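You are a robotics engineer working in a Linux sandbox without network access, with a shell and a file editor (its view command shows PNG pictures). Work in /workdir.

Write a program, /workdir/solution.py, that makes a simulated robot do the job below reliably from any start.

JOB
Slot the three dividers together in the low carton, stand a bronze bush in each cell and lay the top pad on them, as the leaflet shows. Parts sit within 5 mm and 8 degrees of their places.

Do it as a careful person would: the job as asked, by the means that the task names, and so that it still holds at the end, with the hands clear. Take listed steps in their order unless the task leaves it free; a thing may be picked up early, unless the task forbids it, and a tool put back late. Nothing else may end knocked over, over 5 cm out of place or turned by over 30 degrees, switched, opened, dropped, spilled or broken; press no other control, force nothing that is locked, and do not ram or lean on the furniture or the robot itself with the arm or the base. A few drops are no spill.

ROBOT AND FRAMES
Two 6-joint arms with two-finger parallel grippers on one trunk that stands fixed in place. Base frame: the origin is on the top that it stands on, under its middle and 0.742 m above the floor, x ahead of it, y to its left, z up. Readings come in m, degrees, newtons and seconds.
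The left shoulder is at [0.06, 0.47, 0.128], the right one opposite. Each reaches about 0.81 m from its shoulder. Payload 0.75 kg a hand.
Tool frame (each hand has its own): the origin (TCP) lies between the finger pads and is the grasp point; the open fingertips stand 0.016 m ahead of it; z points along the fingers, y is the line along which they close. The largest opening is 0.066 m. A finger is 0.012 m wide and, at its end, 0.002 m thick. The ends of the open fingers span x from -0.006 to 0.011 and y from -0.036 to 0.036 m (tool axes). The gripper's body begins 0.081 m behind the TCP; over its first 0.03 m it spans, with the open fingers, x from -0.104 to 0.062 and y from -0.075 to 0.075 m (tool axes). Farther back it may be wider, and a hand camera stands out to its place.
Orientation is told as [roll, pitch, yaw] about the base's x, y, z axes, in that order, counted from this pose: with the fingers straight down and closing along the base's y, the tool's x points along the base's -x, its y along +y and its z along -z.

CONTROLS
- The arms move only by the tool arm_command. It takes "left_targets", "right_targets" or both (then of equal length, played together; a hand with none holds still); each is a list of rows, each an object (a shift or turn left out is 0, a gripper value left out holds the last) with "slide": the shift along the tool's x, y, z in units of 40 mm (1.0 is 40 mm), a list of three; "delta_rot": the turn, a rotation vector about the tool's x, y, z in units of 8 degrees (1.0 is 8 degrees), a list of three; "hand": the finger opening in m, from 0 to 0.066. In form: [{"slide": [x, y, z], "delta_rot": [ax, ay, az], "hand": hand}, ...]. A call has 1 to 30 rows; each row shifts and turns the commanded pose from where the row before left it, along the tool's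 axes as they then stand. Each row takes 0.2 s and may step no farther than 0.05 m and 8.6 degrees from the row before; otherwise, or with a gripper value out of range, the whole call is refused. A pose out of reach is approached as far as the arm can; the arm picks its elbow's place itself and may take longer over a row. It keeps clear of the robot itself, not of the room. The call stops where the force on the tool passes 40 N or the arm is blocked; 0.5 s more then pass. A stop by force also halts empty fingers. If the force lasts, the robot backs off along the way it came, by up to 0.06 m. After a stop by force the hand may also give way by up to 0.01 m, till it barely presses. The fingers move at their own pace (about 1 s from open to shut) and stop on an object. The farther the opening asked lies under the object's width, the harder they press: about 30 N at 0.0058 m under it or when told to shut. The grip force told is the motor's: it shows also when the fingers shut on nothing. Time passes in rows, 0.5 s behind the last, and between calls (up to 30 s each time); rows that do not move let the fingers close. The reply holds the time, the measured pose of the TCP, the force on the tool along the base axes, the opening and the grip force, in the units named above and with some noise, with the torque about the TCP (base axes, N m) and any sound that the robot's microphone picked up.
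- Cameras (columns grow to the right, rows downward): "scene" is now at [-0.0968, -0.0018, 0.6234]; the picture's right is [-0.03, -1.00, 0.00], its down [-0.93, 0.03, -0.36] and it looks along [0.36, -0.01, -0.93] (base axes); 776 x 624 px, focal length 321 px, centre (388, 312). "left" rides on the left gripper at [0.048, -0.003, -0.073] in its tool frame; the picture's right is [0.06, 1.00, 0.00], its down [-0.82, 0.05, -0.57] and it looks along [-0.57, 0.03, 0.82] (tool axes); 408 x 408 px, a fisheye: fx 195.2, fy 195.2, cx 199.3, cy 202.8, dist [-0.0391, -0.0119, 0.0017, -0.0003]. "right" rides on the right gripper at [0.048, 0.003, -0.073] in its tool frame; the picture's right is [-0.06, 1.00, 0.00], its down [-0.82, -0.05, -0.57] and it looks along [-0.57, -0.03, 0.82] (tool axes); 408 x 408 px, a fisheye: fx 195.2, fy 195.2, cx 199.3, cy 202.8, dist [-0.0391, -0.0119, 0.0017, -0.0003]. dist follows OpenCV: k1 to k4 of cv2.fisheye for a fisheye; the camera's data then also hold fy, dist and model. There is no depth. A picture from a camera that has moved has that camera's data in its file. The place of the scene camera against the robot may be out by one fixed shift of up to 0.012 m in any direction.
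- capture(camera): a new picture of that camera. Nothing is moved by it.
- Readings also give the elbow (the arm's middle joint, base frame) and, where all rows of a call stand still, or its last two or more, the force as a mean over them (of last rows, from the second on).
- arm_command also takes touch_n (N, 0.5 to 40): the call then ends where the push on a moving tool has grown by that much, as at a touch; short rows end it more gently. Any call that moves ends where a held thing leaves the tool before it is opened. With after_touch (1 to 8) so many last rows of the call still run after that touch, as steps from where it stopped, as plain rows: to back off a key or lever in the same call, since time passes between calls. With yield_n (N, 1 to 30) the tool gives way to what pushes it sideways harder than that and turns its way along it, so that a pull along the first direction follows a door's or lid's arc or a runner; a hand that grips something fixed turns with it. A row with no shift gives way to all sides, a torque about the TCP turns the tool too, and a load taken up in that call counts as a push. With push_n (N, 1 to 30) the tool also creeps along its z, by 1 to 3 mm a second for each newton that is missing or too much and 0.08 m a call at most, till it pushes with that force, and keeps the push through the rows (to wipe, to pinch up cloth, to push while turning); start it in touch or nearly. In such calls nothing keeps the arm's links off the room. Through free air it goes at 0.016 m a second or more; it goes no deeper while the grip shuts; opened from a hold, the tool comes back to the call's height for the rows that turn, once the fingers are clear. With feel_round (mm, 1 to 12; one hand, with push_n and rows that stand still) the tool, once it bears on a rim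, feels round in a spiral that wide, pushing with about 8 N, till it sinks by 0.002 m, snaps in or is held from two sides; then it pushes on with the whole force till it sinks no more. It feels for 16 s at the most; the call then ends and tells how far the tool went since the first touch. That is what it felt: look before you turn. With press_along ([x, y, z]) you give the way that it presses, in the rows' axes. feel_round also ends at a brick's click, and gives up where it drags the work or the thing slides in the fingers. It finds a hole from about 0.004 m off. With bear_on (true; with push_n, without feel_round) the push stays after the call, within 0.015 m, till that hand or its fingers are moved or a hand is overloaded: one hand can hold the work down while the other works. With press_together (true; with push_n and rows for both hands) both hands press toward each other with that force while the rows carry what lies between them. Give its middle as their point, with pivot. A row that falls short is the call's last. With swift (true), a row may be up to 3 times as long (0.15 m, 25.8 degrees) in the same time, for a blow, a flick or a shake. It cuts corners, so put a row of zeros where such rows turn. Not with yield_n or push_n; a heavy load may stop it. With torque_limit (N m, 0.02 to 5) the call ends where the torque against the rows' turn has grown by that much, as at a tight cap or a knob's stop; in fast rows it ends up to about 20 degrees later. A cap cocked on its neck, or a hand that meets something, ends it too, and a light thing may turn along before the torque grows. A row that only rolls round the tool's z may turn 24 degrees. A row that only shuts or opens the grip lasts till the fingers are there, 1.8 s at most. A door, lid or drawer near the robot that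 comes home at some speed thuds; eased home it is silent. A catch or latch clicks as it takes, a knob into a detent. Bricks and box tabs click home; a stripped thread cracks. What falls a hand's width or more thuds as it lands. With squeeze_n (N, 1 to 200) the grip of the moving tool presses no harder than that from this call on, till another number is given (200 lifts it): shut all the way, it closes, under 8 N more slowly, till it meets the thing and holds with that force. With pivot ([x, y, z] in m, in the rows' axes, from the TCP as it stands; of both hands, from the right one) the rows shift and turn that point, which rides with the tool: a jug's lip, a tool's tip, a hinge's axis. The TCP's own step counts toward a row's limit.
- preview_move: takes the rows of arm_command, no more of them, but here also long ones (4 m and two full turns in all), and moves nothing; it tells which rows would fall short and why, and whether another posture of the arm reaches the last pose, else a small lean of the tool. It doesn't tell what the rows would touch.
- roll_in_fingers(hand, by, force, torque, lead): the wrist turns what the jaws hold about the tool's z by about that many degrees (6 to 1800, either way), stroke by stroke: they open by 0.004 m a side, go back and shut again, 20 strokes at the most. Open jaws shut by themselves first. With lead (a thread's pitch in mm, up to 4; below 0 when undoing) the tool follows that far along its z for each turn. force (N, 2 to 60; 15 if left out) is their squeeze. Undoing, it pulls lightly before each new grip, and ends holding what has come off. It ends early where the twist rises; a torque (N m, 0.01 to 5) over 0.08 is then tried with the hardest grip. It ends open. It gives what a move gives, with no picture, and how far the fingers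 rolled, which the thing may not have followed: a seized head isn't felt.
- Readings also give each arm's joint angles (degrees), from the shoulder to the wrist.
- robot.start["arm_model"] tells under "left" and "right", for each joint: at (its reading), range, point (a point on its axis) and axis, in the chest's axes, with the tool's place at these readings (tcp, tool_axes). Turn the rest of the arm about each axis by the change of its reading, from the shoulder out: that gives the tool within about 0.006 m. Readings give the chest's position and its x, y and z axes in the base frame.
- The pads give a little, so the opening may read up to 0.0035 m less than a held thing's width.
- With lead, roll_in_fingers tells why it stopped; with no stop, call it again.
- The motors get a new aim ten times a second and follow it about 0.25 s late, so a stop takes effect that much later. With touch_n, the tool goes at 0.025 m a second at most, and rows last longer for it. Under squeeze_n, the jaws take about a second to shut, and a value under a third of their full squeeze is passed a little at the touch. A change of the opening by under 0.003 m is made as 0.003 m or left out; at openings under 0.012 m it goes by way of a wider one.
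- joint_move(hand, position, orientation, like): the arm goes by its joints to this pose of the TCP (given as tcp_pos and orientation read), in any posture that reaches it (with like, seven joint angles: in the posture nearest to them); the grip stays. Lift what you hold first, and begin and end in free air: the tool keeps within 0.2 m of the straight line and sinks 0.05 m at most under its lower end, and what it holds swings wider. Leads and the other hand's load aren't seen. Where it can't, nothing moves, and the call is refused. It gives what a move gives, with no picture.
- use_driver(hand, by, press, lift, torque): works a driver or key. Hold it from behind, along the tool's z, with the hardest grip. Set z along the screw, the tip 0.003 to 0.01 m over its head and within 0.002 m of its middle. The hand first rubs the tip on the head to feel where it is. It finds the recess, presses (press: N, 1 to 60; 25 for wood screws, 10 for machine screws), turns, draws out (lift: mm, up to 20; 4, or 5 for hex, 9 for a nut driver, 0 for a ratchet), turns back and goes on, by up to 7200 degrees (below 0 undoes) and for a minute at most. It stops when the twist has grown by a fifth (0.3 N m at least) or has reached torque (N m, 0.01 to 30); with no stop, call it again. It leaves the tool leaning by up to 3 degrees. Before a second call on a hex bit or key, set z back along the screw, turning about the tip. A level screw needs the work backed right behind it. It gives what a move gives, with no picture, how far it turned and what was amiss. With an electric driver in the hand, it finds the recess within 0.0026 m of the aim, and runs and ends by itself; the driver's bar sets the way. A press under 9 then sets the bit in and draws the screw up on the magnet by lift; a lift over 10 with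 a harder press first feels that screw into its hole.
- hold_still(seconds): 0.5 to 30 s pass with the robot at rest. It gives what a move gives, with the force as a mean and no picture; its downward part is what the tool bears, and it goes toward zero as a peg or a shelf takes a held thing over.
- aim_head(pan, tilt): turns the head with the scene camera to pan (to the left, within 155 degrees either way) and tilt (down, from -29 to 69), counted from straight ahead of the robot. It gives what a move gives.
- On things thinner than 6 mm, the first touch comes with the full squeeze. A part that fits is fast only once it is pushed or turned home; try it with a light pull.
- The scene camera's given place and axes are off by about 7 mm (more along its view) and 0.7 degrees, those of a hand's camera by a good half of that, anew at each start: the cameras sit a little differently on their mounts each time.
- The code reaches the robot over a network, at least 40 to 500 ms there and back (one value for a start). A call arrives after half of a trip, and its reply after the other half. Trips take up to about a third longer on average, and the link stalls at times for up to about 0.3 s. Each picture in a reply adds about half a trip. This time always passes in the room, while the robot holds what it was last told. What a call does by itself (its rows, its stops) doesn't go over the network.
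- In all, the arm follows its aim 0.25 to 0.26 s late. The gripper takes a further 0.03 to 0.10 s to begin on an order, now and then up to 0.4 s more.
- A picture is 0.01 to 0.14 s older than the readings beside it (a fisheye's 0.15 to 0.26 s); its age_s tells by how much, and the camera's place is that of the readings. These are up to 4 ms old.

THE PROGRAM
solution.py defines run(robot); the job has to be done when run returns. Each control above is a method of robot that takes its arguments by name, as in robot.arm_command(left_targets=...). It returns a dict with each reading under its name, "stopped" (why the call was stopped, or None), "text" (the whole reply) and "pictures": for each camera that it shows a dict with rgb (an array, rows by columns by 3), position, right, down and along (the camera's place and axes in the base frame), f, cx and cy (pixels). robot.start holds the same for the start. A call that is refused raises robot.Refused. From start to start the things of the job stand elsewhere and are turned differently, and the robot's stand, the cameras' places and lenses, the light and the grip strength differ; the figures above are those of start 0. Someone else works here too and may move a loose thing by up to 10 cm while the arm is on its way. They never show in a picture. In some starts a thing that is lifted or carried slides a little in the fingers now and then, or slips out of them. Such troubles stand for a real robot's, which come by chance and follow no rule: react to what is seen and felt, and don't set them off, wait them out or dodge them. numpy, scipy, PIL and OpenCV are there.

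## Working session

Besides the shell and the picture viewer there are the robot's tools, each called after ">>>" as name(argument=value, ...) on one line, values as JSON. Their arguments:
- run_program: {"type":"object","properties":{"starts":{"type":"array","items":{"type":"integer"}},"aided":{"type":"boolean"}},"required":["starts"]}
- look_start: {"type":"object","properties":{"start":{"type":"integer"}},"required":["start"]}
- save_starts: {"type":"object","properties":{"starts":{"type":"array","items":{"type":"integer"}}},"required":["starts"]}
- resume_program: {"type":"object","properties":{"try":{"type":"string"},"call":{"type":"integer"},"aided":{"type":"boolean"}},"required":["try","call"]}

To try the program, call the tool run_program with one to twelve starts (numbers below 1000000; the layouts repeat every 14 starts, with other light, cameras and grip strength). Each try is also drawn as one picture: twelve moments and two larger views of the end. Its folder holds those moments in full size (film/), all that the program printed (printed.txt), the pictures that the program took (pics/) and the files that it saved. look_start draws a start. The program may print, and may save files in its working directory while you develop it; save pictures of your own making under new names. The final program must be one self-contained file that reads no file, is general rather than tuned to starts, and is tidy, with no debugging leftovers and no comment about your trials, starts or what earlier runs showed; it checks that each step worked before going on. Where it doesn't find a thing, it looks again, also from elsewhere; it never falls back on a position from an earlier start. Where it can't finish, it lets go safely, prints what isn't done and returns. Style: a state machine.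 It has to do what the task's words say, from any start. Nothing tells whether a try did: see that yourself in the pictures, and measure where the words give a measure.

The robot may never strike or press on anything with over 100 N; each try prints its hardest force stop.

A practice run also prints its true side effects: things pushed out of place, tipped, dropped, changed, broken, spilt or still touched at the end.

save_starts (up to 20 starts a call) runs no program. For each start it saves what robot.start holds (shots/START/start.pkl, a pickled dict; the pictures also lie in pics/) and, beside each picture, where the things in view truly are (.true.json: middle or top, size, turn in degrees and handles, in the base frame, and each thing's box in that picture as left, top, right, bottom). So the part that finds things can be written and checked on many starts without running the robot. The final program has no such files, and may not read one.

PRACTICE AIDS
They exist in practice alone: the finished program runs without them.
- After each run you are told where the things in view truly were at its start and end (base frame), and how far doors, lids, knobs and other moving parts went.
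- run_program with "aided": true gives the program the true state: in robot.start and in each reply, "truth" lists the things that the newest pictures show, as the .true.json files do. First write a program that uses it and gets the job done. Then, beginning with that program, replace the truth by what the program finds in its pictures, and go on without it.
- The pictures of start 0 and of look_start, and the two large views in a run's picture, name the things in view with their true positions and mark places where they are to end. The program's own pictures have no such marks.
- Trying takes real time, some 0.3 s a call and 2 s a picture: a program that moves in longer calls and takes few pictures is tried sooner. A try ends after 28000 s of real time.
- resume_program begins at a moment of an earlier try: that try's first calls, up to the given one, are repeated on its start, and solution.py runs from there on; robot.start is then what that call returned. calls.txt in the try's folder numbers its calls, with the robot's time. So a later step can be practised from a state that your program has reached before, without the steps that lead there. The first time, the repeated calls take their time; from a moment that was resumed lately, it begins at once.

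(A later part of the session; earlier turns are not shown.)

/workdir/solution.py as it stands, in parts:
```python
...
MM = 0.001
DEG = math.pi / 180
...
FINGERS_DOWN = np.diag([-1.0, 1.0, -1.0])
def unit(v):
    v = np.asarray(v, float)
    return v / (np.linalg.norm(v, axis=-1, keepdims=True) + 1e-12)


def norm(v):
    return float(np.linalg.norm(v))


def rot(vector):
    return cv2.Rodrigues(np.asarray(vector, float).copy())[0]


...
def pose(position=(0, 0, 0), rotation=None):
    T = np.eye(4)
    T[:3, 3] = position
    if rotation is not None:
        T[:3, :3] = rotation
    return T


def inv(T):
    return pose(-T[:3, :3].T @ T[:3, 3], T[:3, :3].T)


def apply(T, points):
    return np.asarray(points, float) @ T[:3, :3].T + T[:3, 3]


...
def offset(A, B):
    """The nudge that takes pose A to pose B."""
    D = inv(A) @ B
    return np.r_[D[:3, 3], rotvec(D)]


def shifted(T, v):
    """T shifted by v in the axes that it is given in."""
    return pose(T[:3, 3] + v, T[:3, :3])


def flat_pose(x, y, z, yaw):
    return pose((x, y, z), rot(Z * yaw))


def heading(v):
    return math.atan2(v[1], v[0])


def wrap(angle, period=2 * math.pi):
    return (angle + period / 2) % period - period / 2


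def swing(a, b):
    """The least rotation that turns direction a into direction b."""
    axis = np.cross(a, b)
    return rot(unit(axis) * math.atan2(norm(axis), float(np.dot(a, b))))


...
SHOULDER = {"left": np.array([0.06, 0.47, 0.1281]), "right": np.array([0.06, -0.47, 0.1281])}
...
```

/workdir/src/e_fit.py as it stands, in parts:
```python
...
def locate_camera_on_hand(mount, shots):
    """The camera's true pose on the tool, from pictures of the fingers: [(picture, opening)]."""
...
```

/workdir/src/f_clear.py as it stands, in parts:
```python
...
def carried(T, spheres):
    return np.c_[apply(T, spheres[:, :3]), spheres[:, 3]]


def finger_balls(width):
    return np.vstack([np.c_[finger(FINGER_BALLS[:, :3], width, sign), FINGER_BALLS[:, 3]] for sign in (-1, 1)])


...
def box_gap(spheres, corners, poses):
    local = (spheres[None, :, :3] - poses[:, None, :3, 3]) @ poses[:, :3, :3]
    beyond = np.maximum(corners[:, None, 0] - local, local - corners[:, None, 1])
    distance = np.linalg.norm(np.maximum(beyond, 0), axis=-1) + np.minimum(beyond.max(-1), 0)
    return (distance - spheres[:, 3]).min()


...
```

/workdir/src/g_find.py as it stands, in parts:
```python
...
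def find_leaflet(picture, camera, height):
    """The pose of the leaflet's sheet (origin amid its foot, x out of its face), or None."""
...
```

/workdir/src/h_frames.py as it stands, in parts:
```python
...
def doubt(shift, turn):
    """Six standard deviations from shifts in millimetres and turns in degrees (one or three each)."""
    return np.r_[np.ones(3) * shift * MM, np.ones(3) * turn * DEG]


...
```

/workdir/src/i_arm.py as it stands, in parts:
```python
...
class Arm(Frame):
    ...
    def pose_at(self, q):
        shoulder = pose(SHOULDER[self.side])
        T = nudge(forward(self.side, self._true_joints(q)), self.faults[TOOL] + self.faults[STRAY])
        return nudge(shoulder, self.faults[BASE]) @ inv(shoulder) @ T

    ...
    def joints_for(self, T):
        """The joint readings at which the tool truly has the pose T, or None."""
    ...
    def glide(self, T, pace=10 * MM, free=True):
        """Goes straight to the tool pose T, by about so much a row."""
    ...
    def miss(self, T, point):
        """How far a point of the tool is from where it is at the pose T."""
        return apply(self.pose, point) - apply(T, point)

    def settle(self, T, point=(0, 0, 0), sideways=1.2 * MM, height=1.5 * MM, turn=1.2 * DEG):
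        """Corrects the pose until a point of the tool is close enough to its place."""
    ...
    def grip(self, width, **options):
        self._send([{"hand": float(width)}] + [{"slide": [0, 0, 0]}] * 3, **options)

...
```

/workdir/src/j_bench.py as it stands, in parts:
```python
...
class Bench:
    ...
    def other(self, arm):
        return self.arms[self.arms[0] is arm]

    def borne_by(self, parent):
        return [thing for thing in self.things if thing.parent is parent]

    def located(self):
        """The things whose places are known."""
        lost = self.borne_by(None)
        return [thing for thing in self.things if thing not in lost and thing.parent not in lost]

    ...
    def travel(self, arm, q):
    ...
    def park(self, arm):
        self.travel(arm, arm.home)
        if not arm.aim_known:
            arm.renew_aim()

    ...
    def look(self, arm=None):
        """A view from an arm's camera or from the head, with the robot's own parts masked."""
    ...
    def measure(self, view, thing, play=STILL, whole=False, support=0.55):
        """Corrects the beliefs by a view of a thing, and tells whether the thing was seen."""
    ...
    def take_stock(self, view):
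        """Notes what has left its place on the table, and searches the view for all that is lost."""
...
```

```bash
cd /workdir && cat > src/k_plan.py <<'E'


# --------------------------------------------------------------------------
# Choosing how to hold a thing and where to look from
# --------------------------------------------------------------------------

PINCH = np.array([4, 0, 8.5]) * MM
HALF_TURN = flat_pose(0, 0, 0, math.pi)
LEAST_GAP = 1.5 * MM


class Hold:
    """A way to hold a thing: its pose in the tool's frame, its width, and the opening to take it with."""

    def __init__(self, spot, tilt, width, opening, cost=0.0):
        self.local = pose(PINCH) @ inv(pose(np.array(spot) * MM, rot(Y * tilt * DEG) @ FINGERS_DOWN))
        self.width, self.opening, self.cost = width, opening, cost


# A bush is taken aslant near one end, so that the hand stays over the table both
# where the bush lies and where it stands.  A short divider is taken beside its slot.
HOLDS = {
    LONG_DIVIDER: [Hold((0, 0, 41), tilt, CARD, 22 * MM, abs(tilt) / 40) for tilt in (0, -20, 20)],
    SHORT_DIVIDER: [Hold((x, 0, 42), 0, CARD, 20 * MM, cost) for x, cost in ((-18, 0), (18, 0.5))],
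    PAD: [Hold((0, 0, 19), tilt, CARD, 26 * MM, abs(tilt) / 40) for tilt in (0, -20, 20, -35, 35)],
    BUSH: [Hold((0, 0, 14), tilt, 2 * BUSH_RADIUS, opening * MM, abs(tilt - 47) / 30 + (50 - opening) / 30)
           for tilt in (47, 42, 55, 62) for opening in (50, 42)],
}
SHIFTING_HOLDS = [Hold((0, 0, z), tilt, 2 * BUSH_RADIUS, opening * MM, abs(tilt - 90) / 60 + (50 - opening) / 30)
                  for tilt in (90, 75, 105, 60, 120) for z in (0, -14, 14) for opening in (50, 39)]


def guises(shape, T):
    """The poses that are the same as T for this shape."""
    if shape is not BUSH:
        return [T, T @ HALF_TURN]
    axis = T[:3, 2]
    if abs(axis[2]) > 0.7:
        return [pose(T[:3, 3], swing(Z, axis * np.sign(axis[2])) @ rot(Z * yaw * DEG)) for yaw in range(0, 360, 15)]
    across = unit(np.cross(axis, Z))
    return [pose(T[:3, 3], np.c_[np.cross(across, axis), s * across, s * axis]) for s in (1, -1)]


def effort(room, T, width, rise):
    """How awkward it is to come straight down to the tool pose T from so high; infinite if impossible."""
    path = [room.arm.joints_for(shifted(T, Z * height)) for height in np.linspace(0, rise, 5 if rise else 1)]
    if any(q is None for q in path) or norm(offset(room.arm.pose_at(path[0]), T)[3:]) > 0.5 * DEG:
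        return math.inf
    gaps = np.array([room.gap(q, width) for q in path])
    if gaps.min() < LEAST_GAP or np.abs(np.diff(path, axis=0)).max(initial=0) > 30 * DEG:
        return math.inf
    return (np.mean(10 * MM / (gaps + 2 * MM)) + 4 * DEG / (min(map(joint_room, path)) + 0.5 * DEG)
            + (20 * DEG / min(q[4] for q in path)) ** 2 + 15 * DEG / min(q[2] for q in path))


def easiest(options):
    """The values of the cheapest possible one among options (cost, values...), or None."""
    best = min(options, key=lambda option: option[0], default=(math.inf,))
    return best[1:] if best[0] < math.inf else None


def viewpoint(arm, spot, azimuth, tilt, distance, aside=-0.08):
    """The tool pose from which the hand's camera sees a spot, clear of the fingers."""
    R = rot(Z * azimuth) @ rot(-Y * tilt) @ FINGERS_DOWN
    return pose(spot - R @ (arm.camera.local[:3, 3] + distance * unit((aside, 0, 1))), R)


def outward(arm, spot):
    return heading(spot - SHOULDER[arm.side])
E
cat > src/l_job.py <<'E'


# --------------------------------------------------------------------------
# The job, as a state machine: each state returns the next one
# --------------------------------------------------------------------------

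MOVED = doubt((4, 4, 0.1), (0.1, 0.1, 8))
JOSTLED = doubt((0.5, 0.5, 0.05), (0.05, 0.05, 0.4))
SLID = doubt((1.5, 0.3, 1.5), (1.0, 3.0, 1.0))
SET_DOWN = doubt((1.5, 1.5, 1.0), (1.5, 1.5, 1.5))


class Job:
    def __init__(self, robot):
        self.bench = Bench(robot)
        self.arm = self.thing = self.hold = self.guise = self.seat = None

    def run(self):
        state = self.set_up
        while state:
            state = state()

    # ---- States

    def set_up(self):
        bench = self.bench
        bench.call("aim_head", pan=0, tilt=68)
        view = bench.look()
        bench.leaflet = find_leaflet(view.picture, view.camera.pose, 0)
        for arm in bench.arms:
            bench.park(arm)
            shots = []
            for width in (25 * MM, FULLY_OPEN):
                arm.grip(width)
                shots.append((bench.look(arm).picture, arm.width))
            arm.camera.local, trust = locate_camera_on_hand(arm.camera.local, shots)
        for divider, groove in zip(bench.dividers, GROOVES):
            divider.put(bench.holder, groove, IN_GROOVE)
        bench.take_stock(bench.look())
        for arm in bench.arms:
            for swivel, tilt, distance in ((0, 0, 0.18), (-50, 0, 0.15), (50, 0, 0.15), (70, 30, 0.16), (-70, 30, 0.16), (0, 25, 0.15)):
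                spot = apply(bench.carton.pose, CARTON_HEIGHT * Z)
                T = viewpoint(arm, spot, outward(arm, spot) + swivel * DEG, tilt * DEG, distance)
                q = arm.joints_for(T)
                if q is not None and bench.room(arm).gap(q, arm.width) > 15 * MM:
                    bench.travel(arm, q)
                    bench.measure(bench.look(arm), bench.carton)
            bench.park(arm)
        return self.survey

    def survey(self):
        bench = self.bench
        for arm in bench.arms:
            bench.park(arm)
        bench.take_stock(bench.look())
        return self.choose

    def choose(self):
        bench = self.bench
        for kind in ([bench.long_divider], bench.short_dividers, bench.bushes, [bench.pad]):
            due = [thing for thing in kind if thing.parent is not bench.carton]
            if due:
                break
        else:
            return None
        options = []
        for arm, hold in itertools.product(bench.arms, HOLDS[due[0].shape]):
            putting = min(option[0] for option in self.ways_to_seat(arm, due[0], hold.local, hold.width))
            for thing in due:
                if thing in bench.located():
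                    options += [(cost + putting, *rest) for cost, *rest in self.ways_to_take(arm, thing, hold)]
        self.arm, self.thing, self.hold, self.guise = easiest(options)
        return self.pick

    def pick(self):
        bench, arm, thing, hold = self.bench, self.arm, self.thing, self.hold

        def above(height):
            return shifted(thing.pose @ self.guise @ inv(hold.local), Z * height)

        arm.grip(FULLY_OPEN)
        bench.travel(arm, arm.joints_for(above(70 * MM)))
        if not self.sight(thing, MOVED):
            return self.survey
        arm.glide(above(35 * MM))
        if not self.sight(thing, JOSTLED):
            arm.glide(above(70 * MM))
            return self.survey
        arm.grip(hold.opening)
        arm.settle(above(28 * MM), PINCH, 2 * MM, 4 * MM, 2 * DEG)
        arm.glide(above(4 * MM), 5 * MM)
        self.sight(thing, JOSTLED)
        arm.settle(above(0), PINCH, 1 * MM, 1.2 * MM)
        arm.grip(0)
        thing.put(arm, squared(inv(arm.pose) @ thing.pose @ self.guise), SLID / 2)
        arm.glide(shifted(arm.pose, Z * 20 * MM), 4 * MM)
        arm.glide(shifted(arm.pose, Z * 55 * MM))
        bench.measure(bench.look(arm), thing, SLID)
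        return self.carry

    def carry(self):
        bench, arm, thing = self.bench, self.arm, self.thing
        self.seat, = easiest(self.ways_to_seat(arm, thing, thing.local, self.hold.width))
        bench.travel(arm, arm.joints_for(self.over_seat(self.entry() + 18 * MM)))
        watcher = bench.other(arm)
        if thing.shape is not BUSH:
            room, spot = bench.room(watcher), apply(bench.carton.pose, CARTON_HEIGHT * Z)
            poses = [viewpoint(watcher, spot, heading(bench.carton.pose[:3, 0]) + azimuth * DEG, 40 * DEG, distance, -0.3)
                     for azimuth in (45, 135, 225, 315) for distance in (0.22, 0.25, 0.28)]
            T, = easiest((effort(room, T, FULLY_OPEN, 0) + 5 * norm(T[:3, 3] - spot), T) for T in poses)
            watcher.grip(FULLY_OPEN)
            bench.travel(watcher, watcher.joints_for(T))
        return self.insert

    def insert(self):
        bench, arm, thing = self.bench, self.arm, self.thing
        self.watch(SLID)
        entry = self.entry()
        arm.settle(self.over_seat(entry + 6 * MM), self.foot(), 2 * MM, 2 * MM)
        self.watch(SLID / 3)
        arm.settle(self.over_seat(entry + 3 * MM), self.foot(), 0.7 * MM, 1.5 * MM, 0.8 * DEG)
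        end = self.release_height(bench.room(arm), self.over_seat(0), self.hold.width) if thing.shape is BUSH else -1.5 * MM
        for height in np.linspace(entry + 3 * MM, end, math.ceil((entry - end) / (6 * MM)) + 1)[1:]:
            arm.glide(self.over_seat(height), 3 * MM, free=False)
            print('   lower', round(height / MM), arm.miss(self.over_seat(height), self.foot()) / MM)
        self.watch(SLID / 3)
        arm.grip(self.hold.width + 9 * MM)
        thing.put(bench.carton, self.seat, SET_DOWN)
        if thing.shape is not BUSH:
            arm.grip(20 * MM)
        arm.glide(shifted(arm.pose, Z * 20 * MM), 4 * MM)
        arm.glide(shifted(arm.pose, Z * 40 * MM))
        arm.grip(FULLY_OPEN)
        view = bench.look(arm)
        bench.measure(view, bench.carton, JOSTLED)
        bench.measure(view, thing)
        return self.survey

    # ---- Helpers

    def watch(self, play):
        bench = self.bench
        for arm in [self.arm] + [bench.other(self.arm)] * (self.thing.shape is not BUSH):
            view = bench.look(arm)
            bench.measure(view, self.thing, play)
            bench.measure(view, bench.carton)

    def sight(self, thing, play):
        bench = self.bench
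        view = bench.look(self.arm)
        if thing.parent is bench.holder:
            return bench.measure(view, bench.holder, play, whole=True) and bench.measure(view, thing)
        return bench.measure(view, thing, play)

    def foot(self):
        return apply(self.thing.local, -Z * BUSH_LENGTH / 2 * (self.thing.shape is BUSH))

    def entry(self):
        """How high over its seat the held thing clears the carton's rim."""
        return CARTON_HEIGHT - CARTON_FLOOR - BUSH_LENGTH * (self.thing.shape is PAD)

    def over_seat(self, height):
        return self.bench.carton.pose @ shifted(self.seat, Z * height) @ inv(self.thing.local)

    def free_seats(self, thing):
        taken = [each.local for each in self.bench.borne_by(self.bench.carton) if each.shape is thing.shape]
        return [T for T in SEATS[thing.shape] if all(norm(T[:2, 3] - U[:2, 3]) > 15 * MM for U in taken)]

    def release_height(self, room, T, width):
        fingers = finger_balls(width + 9 * MM)
        return next((height for height in np.arange(15, 60) * MM
                     if box_gap(carried(shifted(T, Z * height), fingers), room.corners, room.poses) > 3 * MM), 60 * MM)

    def ways_to_seat(self, arm, thing, local, width):
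        room = self.bench.room(arm, [thing])
        for seat in self.free_seats(thing)[:1]:
            for guise in guises(thing.shape, seat):
                T = self.bench.carton.pose @ guise @ inv(local)
                low = self.release_height(room, T, width) if thing.shape is BUSH else 0
                yield effort(room, shifted(T, Z * low), width + 9 * MM, 75 * MM - low), guise

    def ways_to_take(self, arm, thing, hold):
        room = self.bench.room(arm, [thing])
        for guise in guises(thing.shape, thing.pose):
            yield (hold.cost + effort(room, guise @ inv(hold.local), hold.opening, 70 * MM),
                   arm, thing, hold, inv(thing.pose) @ guise)


def squared(local):
    """A thing's pose in the tool's frame once the fingers have centred it."""
    T = pose(PINCH, swing(local[:3, 1], Y)) @ shifted(local, -PINCH)
    return shifted(T, -Y * T[1, 3])


SEATS = {LONG_DIVIDER: [pose(CARTON_FLOOR * Z)],
         SHORT_DIVIDER: [flat_pose(x, 0, CARTON_FLOOR, math.pi / 2) for x in (-SLOT_X, SLOT_X)],
         BUSH: [flat_pose(*cell, CARTON_FLOOR + BUSH_LENGTH / 2, 0) for cell in CELLS],
         PAD: [pose((CARTON_FLOOR + BUSH_LENGTH) * Z)]}


def run(robot):
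    Job(robot).run()
E
cat > src/z_dev.py <<'E'


# ---- development wrapper: records every call ----
import pickle as _pickle, traceback as _tb, time as _time, os as _os
_LOG = []; _U = np.r_[[MM]*3,[DEG]*3]; _S = {'pic':0,'truth':[],'t':0}
_KNOWN=('t:','left_','right_','chest','head pan','left joints','right joints','taken')
class _Rec:
    def __init__(s, robot):
        s._r = robot; s.start = robot.start; s.Refused = robot.Refused
    def __getattr__(s, name):
        f = getattr(s._r, name)
        def call(**kw):
            try:
                r = f(**kw)
            except s.Refused as e:
                _LOG.append((name, kw, {'refused': str(e)})); print('REFUSED', name, e); raise
            k = dict(r); k['pictures'] = {c: {a: (None if a == 'rgb' else b) for a, b in p.items()} for c, p in r['pictures'].items()}
            _LOG.append((name, kw, k)); _S['t']=r.get('t',_S['t'])
            if name=='capture': _S['pic']+=1; _S['truth']=r.get('truth',[])
            else:
                x=[l for l in r['text'].split('\n') if l and not l.startswith(_KNOWN)]
                if x: print('   NOTE',len(_LOG),name,' / '.join(x)[:400])
            return r
        return call
def _wrap(cls,name,after=None,before=None):
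    f=getattr(cls,name)
    def g(self,*a,**k):
        b=before(self,*a,**k) if before else None
        r=f(self,*a,**k)
        if after: after(self,r,b,*a,**k)
        return r
    g.__name__=name; setattr(cls,name,g)
_FITS=[]
_NAMES={id(v):k for k,v in list(globals().items()) if isinstance(v,(Blocks,Tube))}
def _desc(sh): return [(_NAMES[id(s)],T) for s,T in sh.parts] if isinstance(sh,Group) else [(_NAMES[id(sh)],np.eye(4))]
_fs=fit_shape
def fit_shape(picture,shape,guess,spread,others,up,*a,**k):
    f=_fs(picture,shape,guess,spread,others,up,*a,**k); d=offset(guess,f.pose)
    _S['fit']=dict(pic=_S['pic'],call=len(_LOG),usable=cv2.imencode('.png',picture.usable)[1],shape=_desc(shape),guess=guess,spread=spread,others=[(_NAMES[id(s)],T) for s,T in others],up=up,pose=f.pose,support=f.support,count=f.count,d=d,chi=d@np.linalg.solve(spread,d))
    return f
def _meas(self,ok,b,view,thing,*a,**k):
    f=_S['fit']; f['ok']=ok; f['cam']=getattr(view.camera.parent,'side','scene'); f['name']=thing.name; f['on']=getattr(thing.parent,'name',None) or getattr(thing.parent,'side','table'); _FITS.append(f)
    print(f"   f{len(_FITS)-1} {f['cam']} {thing.name}@{f['on']} {'ok' if ok else 'NO'} s{f['support']:.2f} n{f['count']:.0f} chi{f['chi']:.0f}",' '.join(f'{v:.1f}' for v in f['d']/_U))
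_wrap(Bench,'measure',_meas)
def _tr(self,r,b,view):
    c=[t for t in _S['truth'] if 'carton' in t['name']]
    if c:
        C=flat_pose(*c[0]['centre'][:2],c[0]['foot_top_z'][0],c[0]['yaw']*DEG)
        o=[f"{t['name'][:5]}({' '.join(f'{v:.0f}' for v in apply(inv(C),t['centre'])/MM)} y{wrap(t['yaw']-c[0]['yaw'],90)*('bush' not in t['name']):.0f} t{t['tilt']})" for t in _S['truth'] if t is not c[0] and (abs(apply(inv(C),t['centre'])[:2])<(.06,.04)).all()]
        print('   TRUE',*o)
    l=[t.name for t in self.things if t not in self.located()]
    if l: print('   LOST',l)
_wrap(Bench,'take_stock',_tr)
_wrap(Arm,'settle',lambda s,r,b,T,point=(0,0,0),*a,**k: print('   settle',len(_LOG)-b,r,(s.miss(T,point)/MM).round(1),round(norm(offset(s.pose,T)[3:])/DEG,1)),lambda *a,**k:len(_LOG))
_wrap(Arm,'grip',lambda s,r,b,w,**k: w<.001 and print('   grip',s.width,_LOG[-1][2][s.side+'_grip_force']))
for _n in ('set_up','calibrate','survey','choose','pick','carry','insert','release','check','recover','lay_aside','press','finish','hand_over','hunt'):
    if hasattr(Job,_n): _wrap(Job,_n,before=lambda s,_n=_n: print(f"[{_S['t']:.0f}s c{len(_LOG)}] {_n}",*((s.arm.side,s.thing.name,(s.thing.pose[:3,3]/MM).round(),(s.arm.q/DEG).round(),s.arm.width) if _n in('pick','carry','insert') else ())))
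_run = run
def run(robot):
    np.set_printoptions(precision=1, suppress=True, linewidth=200)
    try:
        _run(_Rec(robot))
    except Exception:
        print('CRASH',_tb.format_exc())
    finally:
        print('cpu',_time.process_time()); _pickle.dump((robot.start, _LOG), open('log.pkl', 'wb')); _pickle.dump(_FITS,open('fits.pkl','wb'))
E
cat > mk.sh <<'E'
#!/bin/sh
cd /workdir; cat src/[a-w]_*.py $2 > solution.py; [ "$1" = final ] || cat src/z_dev.py >> solution.py; python3 -c "import solution"; wc -l solution.py
E
chmod +x mk.sh; ./mk.sh; ls runs/004_start1/pics | head; rm hv.pkl; df -h . | tail -1
```

```text
1547 solution.py
000_left.json
000_left.png
000_right.json
000_right.png
000_scene.json
000_scene.png
004_scene.json
004_scene.png
006_left.json
006_left.png
/dev/vda        252G  1.6G   80G   2% /
```

>>> run_program(starts=[4], aided=true)

```text
start 4: the program ran to its end; ended at 1111 s after 519 calls; force stops 0; side effects: none; picture: runs/006_start4/film.png
truly, at the start (base frame, m): long divider middle [0.283, -0.237, 0.033], turned 107.0 degrees; short divider middle [0.245, -0.249, 0.033], turned 107.0 degrees; short divider middle [0.206, -0.261, 0.033], turned 107.0 degrees; bronze bush middle [0.312, -0.104, 0.012], turned -87.0 degrees; bronze bush middle [0.259, 0.095, 0.012], turned 81.0 degrees; bronze bush middle [0.21, 0.321, 0.012], turned 18.0 degrees; bronze bush middle [0.299, -0.008, 0.012], turned 168.0 degrees; bronze bush middle [0.109, 0.164, 0.012], turned -26.0 degrees; bronze bush middle [0.201, 0.404, 0.012], turned -175.0 degrees; top pad middle [0.007, 0.158, 0.01], turned -110.0 degrees; divider holder middle [0.245, -0.249, 0.009], turned 107.0 degrees; low carton middle [0.171, -0.028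, 0.029], turned 92.0 degrees
truly, at the end (base frame, m): long divider middle [0.172, -0.03, 0.027], turned 92.0 degrees; short divider middle [0.173, -0.049, 0.027], turned 11.0 degrees; short divider middle [0.147, -0.154, -0.001], turned 89.0 degrees; bronze bush middle [0.154, -0.071, 0.028], turned -29.0 degrees; bronze bush middle [0.194, -0.069, 0.028], turned 48.0 degrees; bronze bush middle [0.21, 0.321, 0.012], turned 18.0 degrees; bronze bush middle [0.152, -0.036, 0.028], turned 25.0 degrees; bronze bush middle [0.188, 0.011, 0.028], turned -44.0 degrees; bronze bush middle [0.149, 0.007, 0.028], turned 28.0 degrees; top pad middle [0.007, 0.158, 0.01], turned -110.0 degrees; divider holder middle [0.243, -0.25, 0.009], turned 107.0 degrees
t bush@left NO s0.00 n83 chi0 0.1 0.1 -0.1 -0.0 -0.0 -0.1
   f151 left carton@table ok s0.72 n31 chi0 0.0 0.0 -0.0 -0.0 -0.0 -0.0
   settle 9 False [ 9.8  7.6 75.3] 7.5
   lower 55 [ 9.3  7.8 74.2]
   lower 49 [ 8.5  8.1 74.5]
   lower 43 [ 9.1  7.7 75.1]
   lower 37 [ 9.   7.7 76.2]
   lower 31 [ 9.3  7.5 76.7]
   lower 25 [ 9.   6.5 77.6]
   f152 left bush@left NO s0.03 n84 chi1 -0.4 0.4 0.4 0.3 0.5 -0.3
   f153 left carton@table ok s0.72 n39 chi1 0.2 0.5 0.0 0.0 -0.0 -0.1
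   f154 left carton@table ok s0.78 n77 chi1 0.5 -1.3 -0.6 -0.2 -0.1 0.1
   f155 left bush@carton ok s0.76 n18 chi1 -1.1 -0.2 0.2 0.1 -0.6 0.0
[871s c444] survey
[876s c446] choose
[876s c446] pick left top pad [  7. 157.  -1.] [  3. -20. 103.  -8.  98.  13.] 0.0661
   f156 left top pad@table ok s0.92 n85 chi4 0.8 -2.1 1.4 0.1 0.3 0.0
   f157 left top pad@table ok s0.93 n99 chi1 0.2 -0.1 0.6 0.1 0.1 -0.0
   settle 9 False [ 1.6  1.  59.9] 8.5
   f158 left top pad@table ok s0.92 n108 chi1 -0.0 -0.2 0.4 0.1 0.0 0.0
   settle 9 False [ 0.4 -3.1 59. ] 8.2
   grip 0.0 20.7
   f159 left top pad@left NO s0.23 n127 chi44 -20.8 8.4 4.4 5.0 12.0 -1.5
[969s c477] carry left top pad [ 17. 167. 198.] [-100.  -29.  111.    1.   73.   10.] 0.0
[984s c481] insert left top pad [184. -16. 164.] [-74.  17.  65.  -5.  83.  13.] 0.0
   f160 left top pad@left NO s0.43 n111 chi10 -2.8 4.4 -0.8 2.6 0.7 -1.6
   f161 left carton@table ok s0.87 n34 chi0 0.5 0.6 0.0 0.1 -0.1 0.1
   f162 right top pad@left NO s0.00 n69 chi0 -0.0 -0.0 0.0 -0.0 0.0 0.0
   f163 right carton@table ok s0.75 n138 chi6 0.1 -0.2 -1.1 0.4 0.1 -0.2
   settle 9 False [ 7.8  5.5 84.4] 8.7
   f164 left top pad@left NO s0.34 n113 chi9 -5.4 2.1 0.0 1.2 3.0 -0.1
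   f165 left carton@table ok s0.84 n40 chi1 -0.2 0.6 0.1 0.1 0.0 0.0
   f166 right top pad@left NO s0.00 n78 chi0 -0.0 -0.0 0.0 -0.0 0.0 -0.0
   f167 right carton@table ok s0.76 n138 chi2 0.3 -0.1 -0.3 0.2 0.1 -0.0
   settle 9 False [ 7.6  7.  84.6] 8.5
   lower 5 [ 8.2  5.8 85.2]
   lower -2 [ 7.1  6.9 83.6]
   f168 left top pad@left NO s0.47 n116 chi9 -7.6 1.0 -0.2 0.6 4.8 -0.5
   f169 left carton@table ok s0.88 n40 chi1 -0.2 0.3 0.1 0.0 -0.0 0.0
   f170 right top pad@left NO s0.00 n91 chi0 0.3 0.0 -0.1 0.0 -0.2 0.0
   f171 right carton@table ok s0.77 n138 chi1 0.1 -0.1 -0.1 0.1 0.0 -0.0
   f172 left carton@table ok s0.66 n58 chi5 3.1 -2.2 -0.9 -0.2 -0.4 0.1
   f173 left top pad@carton ok s0.70 n27 chi0 -0.3 0.4 -0.2 -0.2 0.1 -0.4
[1097s c515] survey
[1111s c519] choose
cpu 71.952226888
```

```bash
cd /workdir && head -150 runs/006_start4/printed.txt | cut -c1-220; grep -n NOTE runs/006_start4/printed.txt | cut -c1-400 | head
```

```text
[0s c0] set_up
   f0 scene carton@table ok s0.71 n102 chi3 -2.1 -5.2 -14.0 0.9 0.4 -4.1
   f1 scene divider holder@table ok s0.77 n227 chi4 5.0 3.5 6.4 -0.5 0.5 -0.5
   f2 scene top pad@table ok s0.91 n76 chi12 -3.9 1.3 12.0 0.9 -1.2 -1.6
   f3 scene bush@table ok s0.83 n20 chi0 -0.3 -0.4 0.3 -2.8 -0.0 -0.0
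   f4 scene bush@table ok s0.85 n25 chi1 0.1 0.3 2.0 -5.2 -0.1 0.0
   f5 scene bush@table ok s0.82 n32 chi0 -0.7 0.2 -3.3 3.3 -0.1 -0.0
   f6 scene bush@table ok s0.84 n32 chi1 -0.8 0.3 1.0 -6.5 0.1 0.0
   f7 scene bush@table ok s0.77 n32 chi2 -0.9 -1.4 0.8 -7.2 -0.0 0.0
   f8 scene bush@table ok s0.75 n35 chi0 -1.9 -0.2 -0.6 -1.0 0.1 -0.1
   f9 left carton@table ok s0.81 n180 chi1 -5.1 3.0 3.6 -0.8 1.5 -1.1
   f10 left carton@table ok s0.90 n215 chi2 -1.2 -0.9 1.0 -0.2 -0.1 0.0
   f11 left carton@table ok s0.86 n215 chi1 -0.9 0.4 0.4 -0.0 0.2 0.1
   f12 left carton@table ok s0.78 n203 chi1 0.0 0.8 0.1 0.4 0.2 -0.0
   f13 left carton@table ok s0.86 n197 chi5 1.5 -0.5 -0.9 0.2 -0.6 -0.4
   f14 left carton@table ok s0.83 n212 chi2 0.6 0.2 0.1 -0.2 -0.2 0.1
   f15 right carton@table ok s0.82 n175 chi3 2.3 -9.7 1.9 -3.2 0.8 -0.8
   f16 right carton@table ok s0.83 n215 chi2 1.2 0.3 0.4 -0.0 0.1 -0.0
   f17 right carton@table ok s0.88 n210 chi1 0.0 -0.9 0.0 -0.3 -0.0 -0.1
   f18 right carton@table ok s0.88 n194 chi3 -0.6 -2.0 0.5 0.0 0.3 -0.1
   f19 right carton@table ok s0.78 n200 chi4 -0.9 0.3 -1.7 0.6 0.0 -0.1
   f20 right carton@table ok s0.86 n207 chi2 0.1 -0.3 0.1 -0.2 0.3 0.0
[108s c43] survey
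[108s c44] choose
[108s c44] pick right long divider [ 291. -241.   10.] [ 12. -21. 107.   0.  94.  -0.] 0.0661
   f21 right divider holder@table ok s0.81 n337 chi5 4.3 3.1 1.8 -0.2 0.2 -0.2
   f22 right long divider@divider holder ok s0.80 n61 chi0 0.2 -0.0 0.0 -0.0 -0.0 -0.1
   f23 right divider holder@table ok s0.81 n390 chi0 0.1 0.2 0.1 0.0 0.0 0.1
   f24 right long divider@divider holder ok s0.79 n73 chi0 0.0 -0.1 -0.0 -0.1 -0.0 0.0
   settle 1 True [-0.8  0.1 -0.1] 0.3
   f25 right divider holder@table ok s0.76 n407 chi1 -0.0 0.3 0.1 0.1 -0.1 0.0
   f26 right long divider@divider holder ok s0.73 n91 chi1 -0.3 -0.1 0.1 -0.0 -0.1 0.1
   settle 1 True [-0.4  0.6  0.3] 0.1
   grip 0.0029 26.0
   f27 right long divider@right ok s0.77 n67 chi0 0.7 -0.2 -0.1 -0.2 -0.9 -0.2
[132s c58] carry right long divider [ 285. -239.   85.] [ 48.  -3. 113.  -4.  71. -57.] 0.0029
[143s c61] insert right long divider [175. -29.  81.] [ 77.  23.  78.  -3.  81. -14.] 0.0029
   f28 right long divider@right ok s0.78 n66 chi0 -0.8 0.1 0.4 0.2 0.7 0.0
   f29 right carton@table ok s0.84 n138 chi1 0.6 -0.0 0.0 -0.0 -0.1 -0.0
   f30 left long divider@right ok s0.65 n65 chi3 3.1 0.8 -2.6 0.1 -1.2 -0.2
   f31 left carton@table ok s0.75 n91 chi1 0.8 0.6 -0.5 0.2 -0.1 -0.1
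   settle 1 True [0.8 0.8 0.2] 0.1
   f32 right long divider@right ok s0.78 n68 chi0 -0.1 0.1 0.1 0.1 0.1 0.0
   f33 right carton@table ok s0.86 n142 chi1 -0.2 0.0 0.2 -0.0 -0.0 -0.0
   f34 left long divider@right ok s0.72 n61 chi1 -0.9 -0.2 -0.4 -0.1 0.5 0.0
   f35 left carton@table ok s0.73 n88 chi1 -0.4 0.1 0.1 0.1 0.0 0.1
   settle 3 True [-0.8 -0.2 -1. ] 0.2
   lower 55 [0.1 0.5 2. ]
   lower 48 [0.4 0.4 2.6]
   lower 42 [0.6 0.9 2.5]
   lower 36 [0.5 0.8 1.9]
   lower 30 [ 0.6 -0.   1.9]
   lower 24 [0.2 0.2 2.2]
   lower 17 [0.4 0.8 2.4]
   lower 11 [0.3 0.7 1.9]
   lower 5 [0.3 0.7 2.1]
   lower -2 [0.5 0.8 2.4]
   f36 right long divider@right ok s0.86 n64 chi1 0.1 -0.1 0.7 -0.1 0.0 -0.1
   f37 right carton@table ok s0.79 n181 chi3 0.4 -0.2 0.6 -0.1 0.1 -0.1
   f38 left long divider@right ok s0.75 n21 chi0 0.1 0.1 0.2 0.0 0.0 0.0
   f39 left carton@table ok s0.66 n92 chi0 -0.1 0.0 0.1 0.1 0.0 0.0
   f40 right carton@table ok s0.86 n227 chi2 0.2 0.1 -0.4 -0.1 0.1 -0.0
   f41 right long divider@carton ok s0.86 n64 chi0 0.2 -0.4 0.4 0.5 0.1 0.0
[173s c87] survey
[185s c90] choose
[185s c90] pick right short divider [ 249. -251.   10.] [ 12. -21. 107.   0.  94.   0.] 0.0655
   f42 right divider holder@table ok s0.81 n352 chi0 0.3 0.6 0.2 0.0 -0.0 -0.3
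   f43 right short divider@divider holder ok s0.80 n35 chi0 0.2 0.0 -0.0 -0.1 0.0 -0.0
   f44 right divider holder@table ok s0.81 n394 chi1 -0.4 0.2 -0.2 0.1 0.1 -0.0
   f45 right short divider@divider holder ok s0.81 n44 chi0 0.1 -0.1 0.0 -0.1 0.0 0.0
   settle 1 True [ 0.  -0.3  0.1] 0.3
   f46 right divider holder@table ok s0.80 n335 chi2 0.1 0.6 -0.3 0.1 0.1 -0.0
   f47 right short divider@divider holder ok s0.80 n54 chi1 0.0 -0.3 0.1 -0.3 -0.0 -0.0
   settle 1 True [0.  0.4 0.5] 0.2
   grip 0.0029 26.0
   f48 right short divider@right ok s0.88 n30 chi0 -0.3 -0.3 -0.1 -0.3 -0.1 -0.4
[210s c104] carry right short divider [ 247. -251.   86.] [ 49. -12. 122.  -4.  70. -57.] 0.0029
[224s c107] insert right short divider [173. -48.  80.] [78. 18. 86. -3. 77. 76.] 0.0029
   f49 right short divider@right ok s0.88 n30 chi0 0.1 -0.1 -0.1 -0.0 0.1 0.0
   f50 right carton@table ok s0.90 n117 chi0 0.2 -0.3 -0.0 -0.0 -0.1 0.0
   f51 left short divider@right ok s0.77 n49 chi1 -1.7 -0.0 -1.3 -0.2 1.4 -0.2
   f52 left carton@table ok s0.74 n110 chi2 1.2 0.9 -0.2 0.2 -0.2 -0.2
   settle 1 True [1.  0.7 0.3] 0.2
   f53 right short divider@right ok s0.85 n30 chi1 0.6 0.2 0.2 0.3 -0.9 -0.1
   f54 right carton@table ok s0.90 n125 chi1 -0.0 -0.3 -0.1 0.1 -0.0 0.0
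   f55 left short divider@right ok s0.74 n49 chi2 1.0 -0.5 0.3 -0.3 -0.6 0.1
   f56 left carton@table ok s0.71 n104 chi3 -0.5 -0.3 0.1 0.0 0.0 0.0
   settle 1 True [-0.4  0.1 -0.3] 0.4
   lower 55 [1.  0.6 0.9]
   lower 48 [0.9 0.1 0.2]
   lower 42 [1.  0.6 0.1]
   lower 36 [1.  0.4 0.7]
   lower 30 [0.9 0.4 1.1]
   lower 24 [ 0.8 -0.2  0.8]
   lower 17 [ 0.8 -0.5 -0.5]
   lower 11 [0.7 0.2 0.7]
   lower 5 [ 0.6 -0.   0.9]
   lower -2 [0.6 0.1 2.3]
   f57 right short divider@right ok s0.94 n18 chi0 0.2 0.1 0.2 0.0 -0.2 0.1
   f58 right carton@table ok s0.76 n154 chi1 -0.3 -0.0 0.2 0.1 -0.0 0.1
   f59 left short divider@right ok s0.93 n10 chi0 0.5 -0.1 0.3 -0.1 -0.4 0.0
   f60 left carton@table ok s0.72 n106 chi2 -0.3 -0.2 0.1 0.0 -0.0 0.0
   f61 right carton@table ok s0.87 n186 chi2 0.3 0.0 -0.3 0.1 0.0 0.1
   f62 right short divider@carton ok s0.92 n34 chi0 0.3 0.4 0.3 -0.3 0.1 -0.2
[252s c131] survey
[265s c134] choose
[265s c134] pick right short divider [ 210. -263.   10.] [ 12. -21. 107.  -0.  94.   0.] 0.0661
   f63 right divider holder@table ok s0.85 n310 chi1 -0.0 -0.3 0.6 0.1 -0.1 -0.1
   f64 right short divider@divider holder ok s0.86 n36 chi0 0.3 -0.0 0.0 0.0 0.0 0.0
   f65 right divider holder@table ok s0.82 n357 chi1 -0.2 0.4 -0.2 0.1 -0.1 0.0
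   f66 right short divider@divider holder ok s0.84 n45 chi0 0.0 0.0 0.0 0.0 -0.0 -0.0
   settle 1 True [ 0.1 -0.7  0.3] 0.2
   f67 right divider holder@table ok s0.80 n326 chi2 -0.2 0.3 -0.5 0.1 -0.0 0.1
   f68 right short divider@divider holder ok s0.83 n55 chi0 0.0 0.0 0.0 0.0 -0.0 -0.1
   settle 1 True [-0.2  0.6  0.5] 0.2
   grip 0.0029 25.9
   f69 right short divider@right ok s0.84 n32 chi0 0.1 -0.3 0.4 -0.4 0.1 -0.1
[288s c148] carry right short divider [ 208. -263.   87.] [ 54. -18. 127.  -3.  71. -52.] 0.0029
[303s c151] insert right short divider [173. -10.  80.] [79. 25. 76. -3. 80. 78.] 0.0029
   f70 right short divider@right ok s0.82 n32 chi0 0.1 -0.1 0.0 -0.1 -0.1 -0.3
   f71 right carton@table ok s0.91 n120 chi1 -0.1 -0.5 0.2 -0.1 0.0 0.1
   f72 left short divider@right ok s0.79 n46 chi0 -0.8 -0.1 -0.9 -0.3 0.7 -0.0
   f73 left carton@table ok s0.76 n97 chi0 -0.1 0.5 0.3 0.1 0.1 -0.1
   settle 1 True [1.6 0.3 0.7] 0.3
   f74 right short divider@right ok s0.80 n31 chi0 0.5 0.1 0.2 0.2 -0.4 -0.0
   f75 right carton@table ok s0.91 n126 chi0 -0.0 -0.1 0.1 0.0 -0.0 0.0
   f76 left short divider@right ok s0.80 n45 chi0 -0.2 -0.0 -0.5 -0.1 0.3 0.1
   f77 left carton@table ok s0.76 n92 chi0 -0.0 0.1 0.0 0.0 0.0 -0.1
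   settle 3 True [-0.3  0.7 -1.2] 0.2
   lower 55 [1.2 0.5 2.8]
   lower 48 [1.3 1.7 5.9]
   lower 42 [-0.7  2.2  5.5]
   lower 36 [-1.5  2.7  7.4]
   lower 30 [-4.   3.4  7.7]
   lower 24 [-4.5  3.1 11.2]
   lower 17 [-4.   3.9 15.3]
   lower 11 [-2.9  4.6 19.5]
   lower 5 [-2.   4.7 23.6]
   lower -2 [-1.3  4.9 29.4]
   f78 right short divider@right NO s0.45 n25 chi3 0.2 0.4 0.1 -0.2 -0.1 0.4
   f79 right carton@table ok s0.83 n137 chi17 0.9 -1.2 -0.0 0.2 -0.1 -0.1
   f80 left short divider@right NO s0.16 n22 chi0 -0.1 0.0 -0.0 0.0 0.0 -0.0
   f81 left carton@table ok s0.65 n102 chi5 0.3 -0.3 -0.3 0.0 0.1 -0.0
   f82 right carton@table ok s0.88 n186 chi1 0.3 -0.2 -0.1 0.2 0.1 -0.1
   f83 right short divider@carton ok s0.59 n33 chi0 -0.1 0.3 -0.1 -0.3 -0.0 0.3
[339s c177] survey
[352s c180] choose
[352s c180] pick left bush [266.  96.  13.] [-12. -21. 107.   0.  94.   0.] 0.0661
   f84 left bush@table ok s0.88 n84 chi1 -0.9 -0.9 2.0 -0.2 0.2 0.0
   f85 left bush@table ok s0.85 n98 chi4 0.9 0.4 0.1 -0.0 0.1 0.0
225:   NOTE 279 arm_command left hand out of reach, approached as far as the arm can: row 1 (row 1: the arm can't take that pose from this posture; short by 0.0 m and 3.0 degrees)
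253:   NOTE 344 arm_command left hand out of reach, approached as far as the arm can: row 1 (row 1: the arm can't take that pose from this posture; short by 0.0 m and 3.0 degrees)
287:   NOTE 388 arm_command left hand out of reach, approached as far as the arm can: row 1 (row 1: the arm would meet the robot's body; short by 0.034 m and 4.0 degrees)
289:   NOTE 391 arm_command left hand out of reach, approached as far as the arm can: row 1 (row 1: the arm would meet the robot's body; short by 0.007 m and 3.0 degrees)
291:   NOTE 397 arm_command left hand out of reach, approached as far as the arm can: row 1 (row 1: the arm would meet the robot's body; short by 0.008 m and 3.0 degrees)
293:   NOTE 399 arm_command left hand out of reach, approached as far as the arm can: row 5 (row 5: the arm would meet the robot's body; short by 0.005 m and 1.0 degrees)
```

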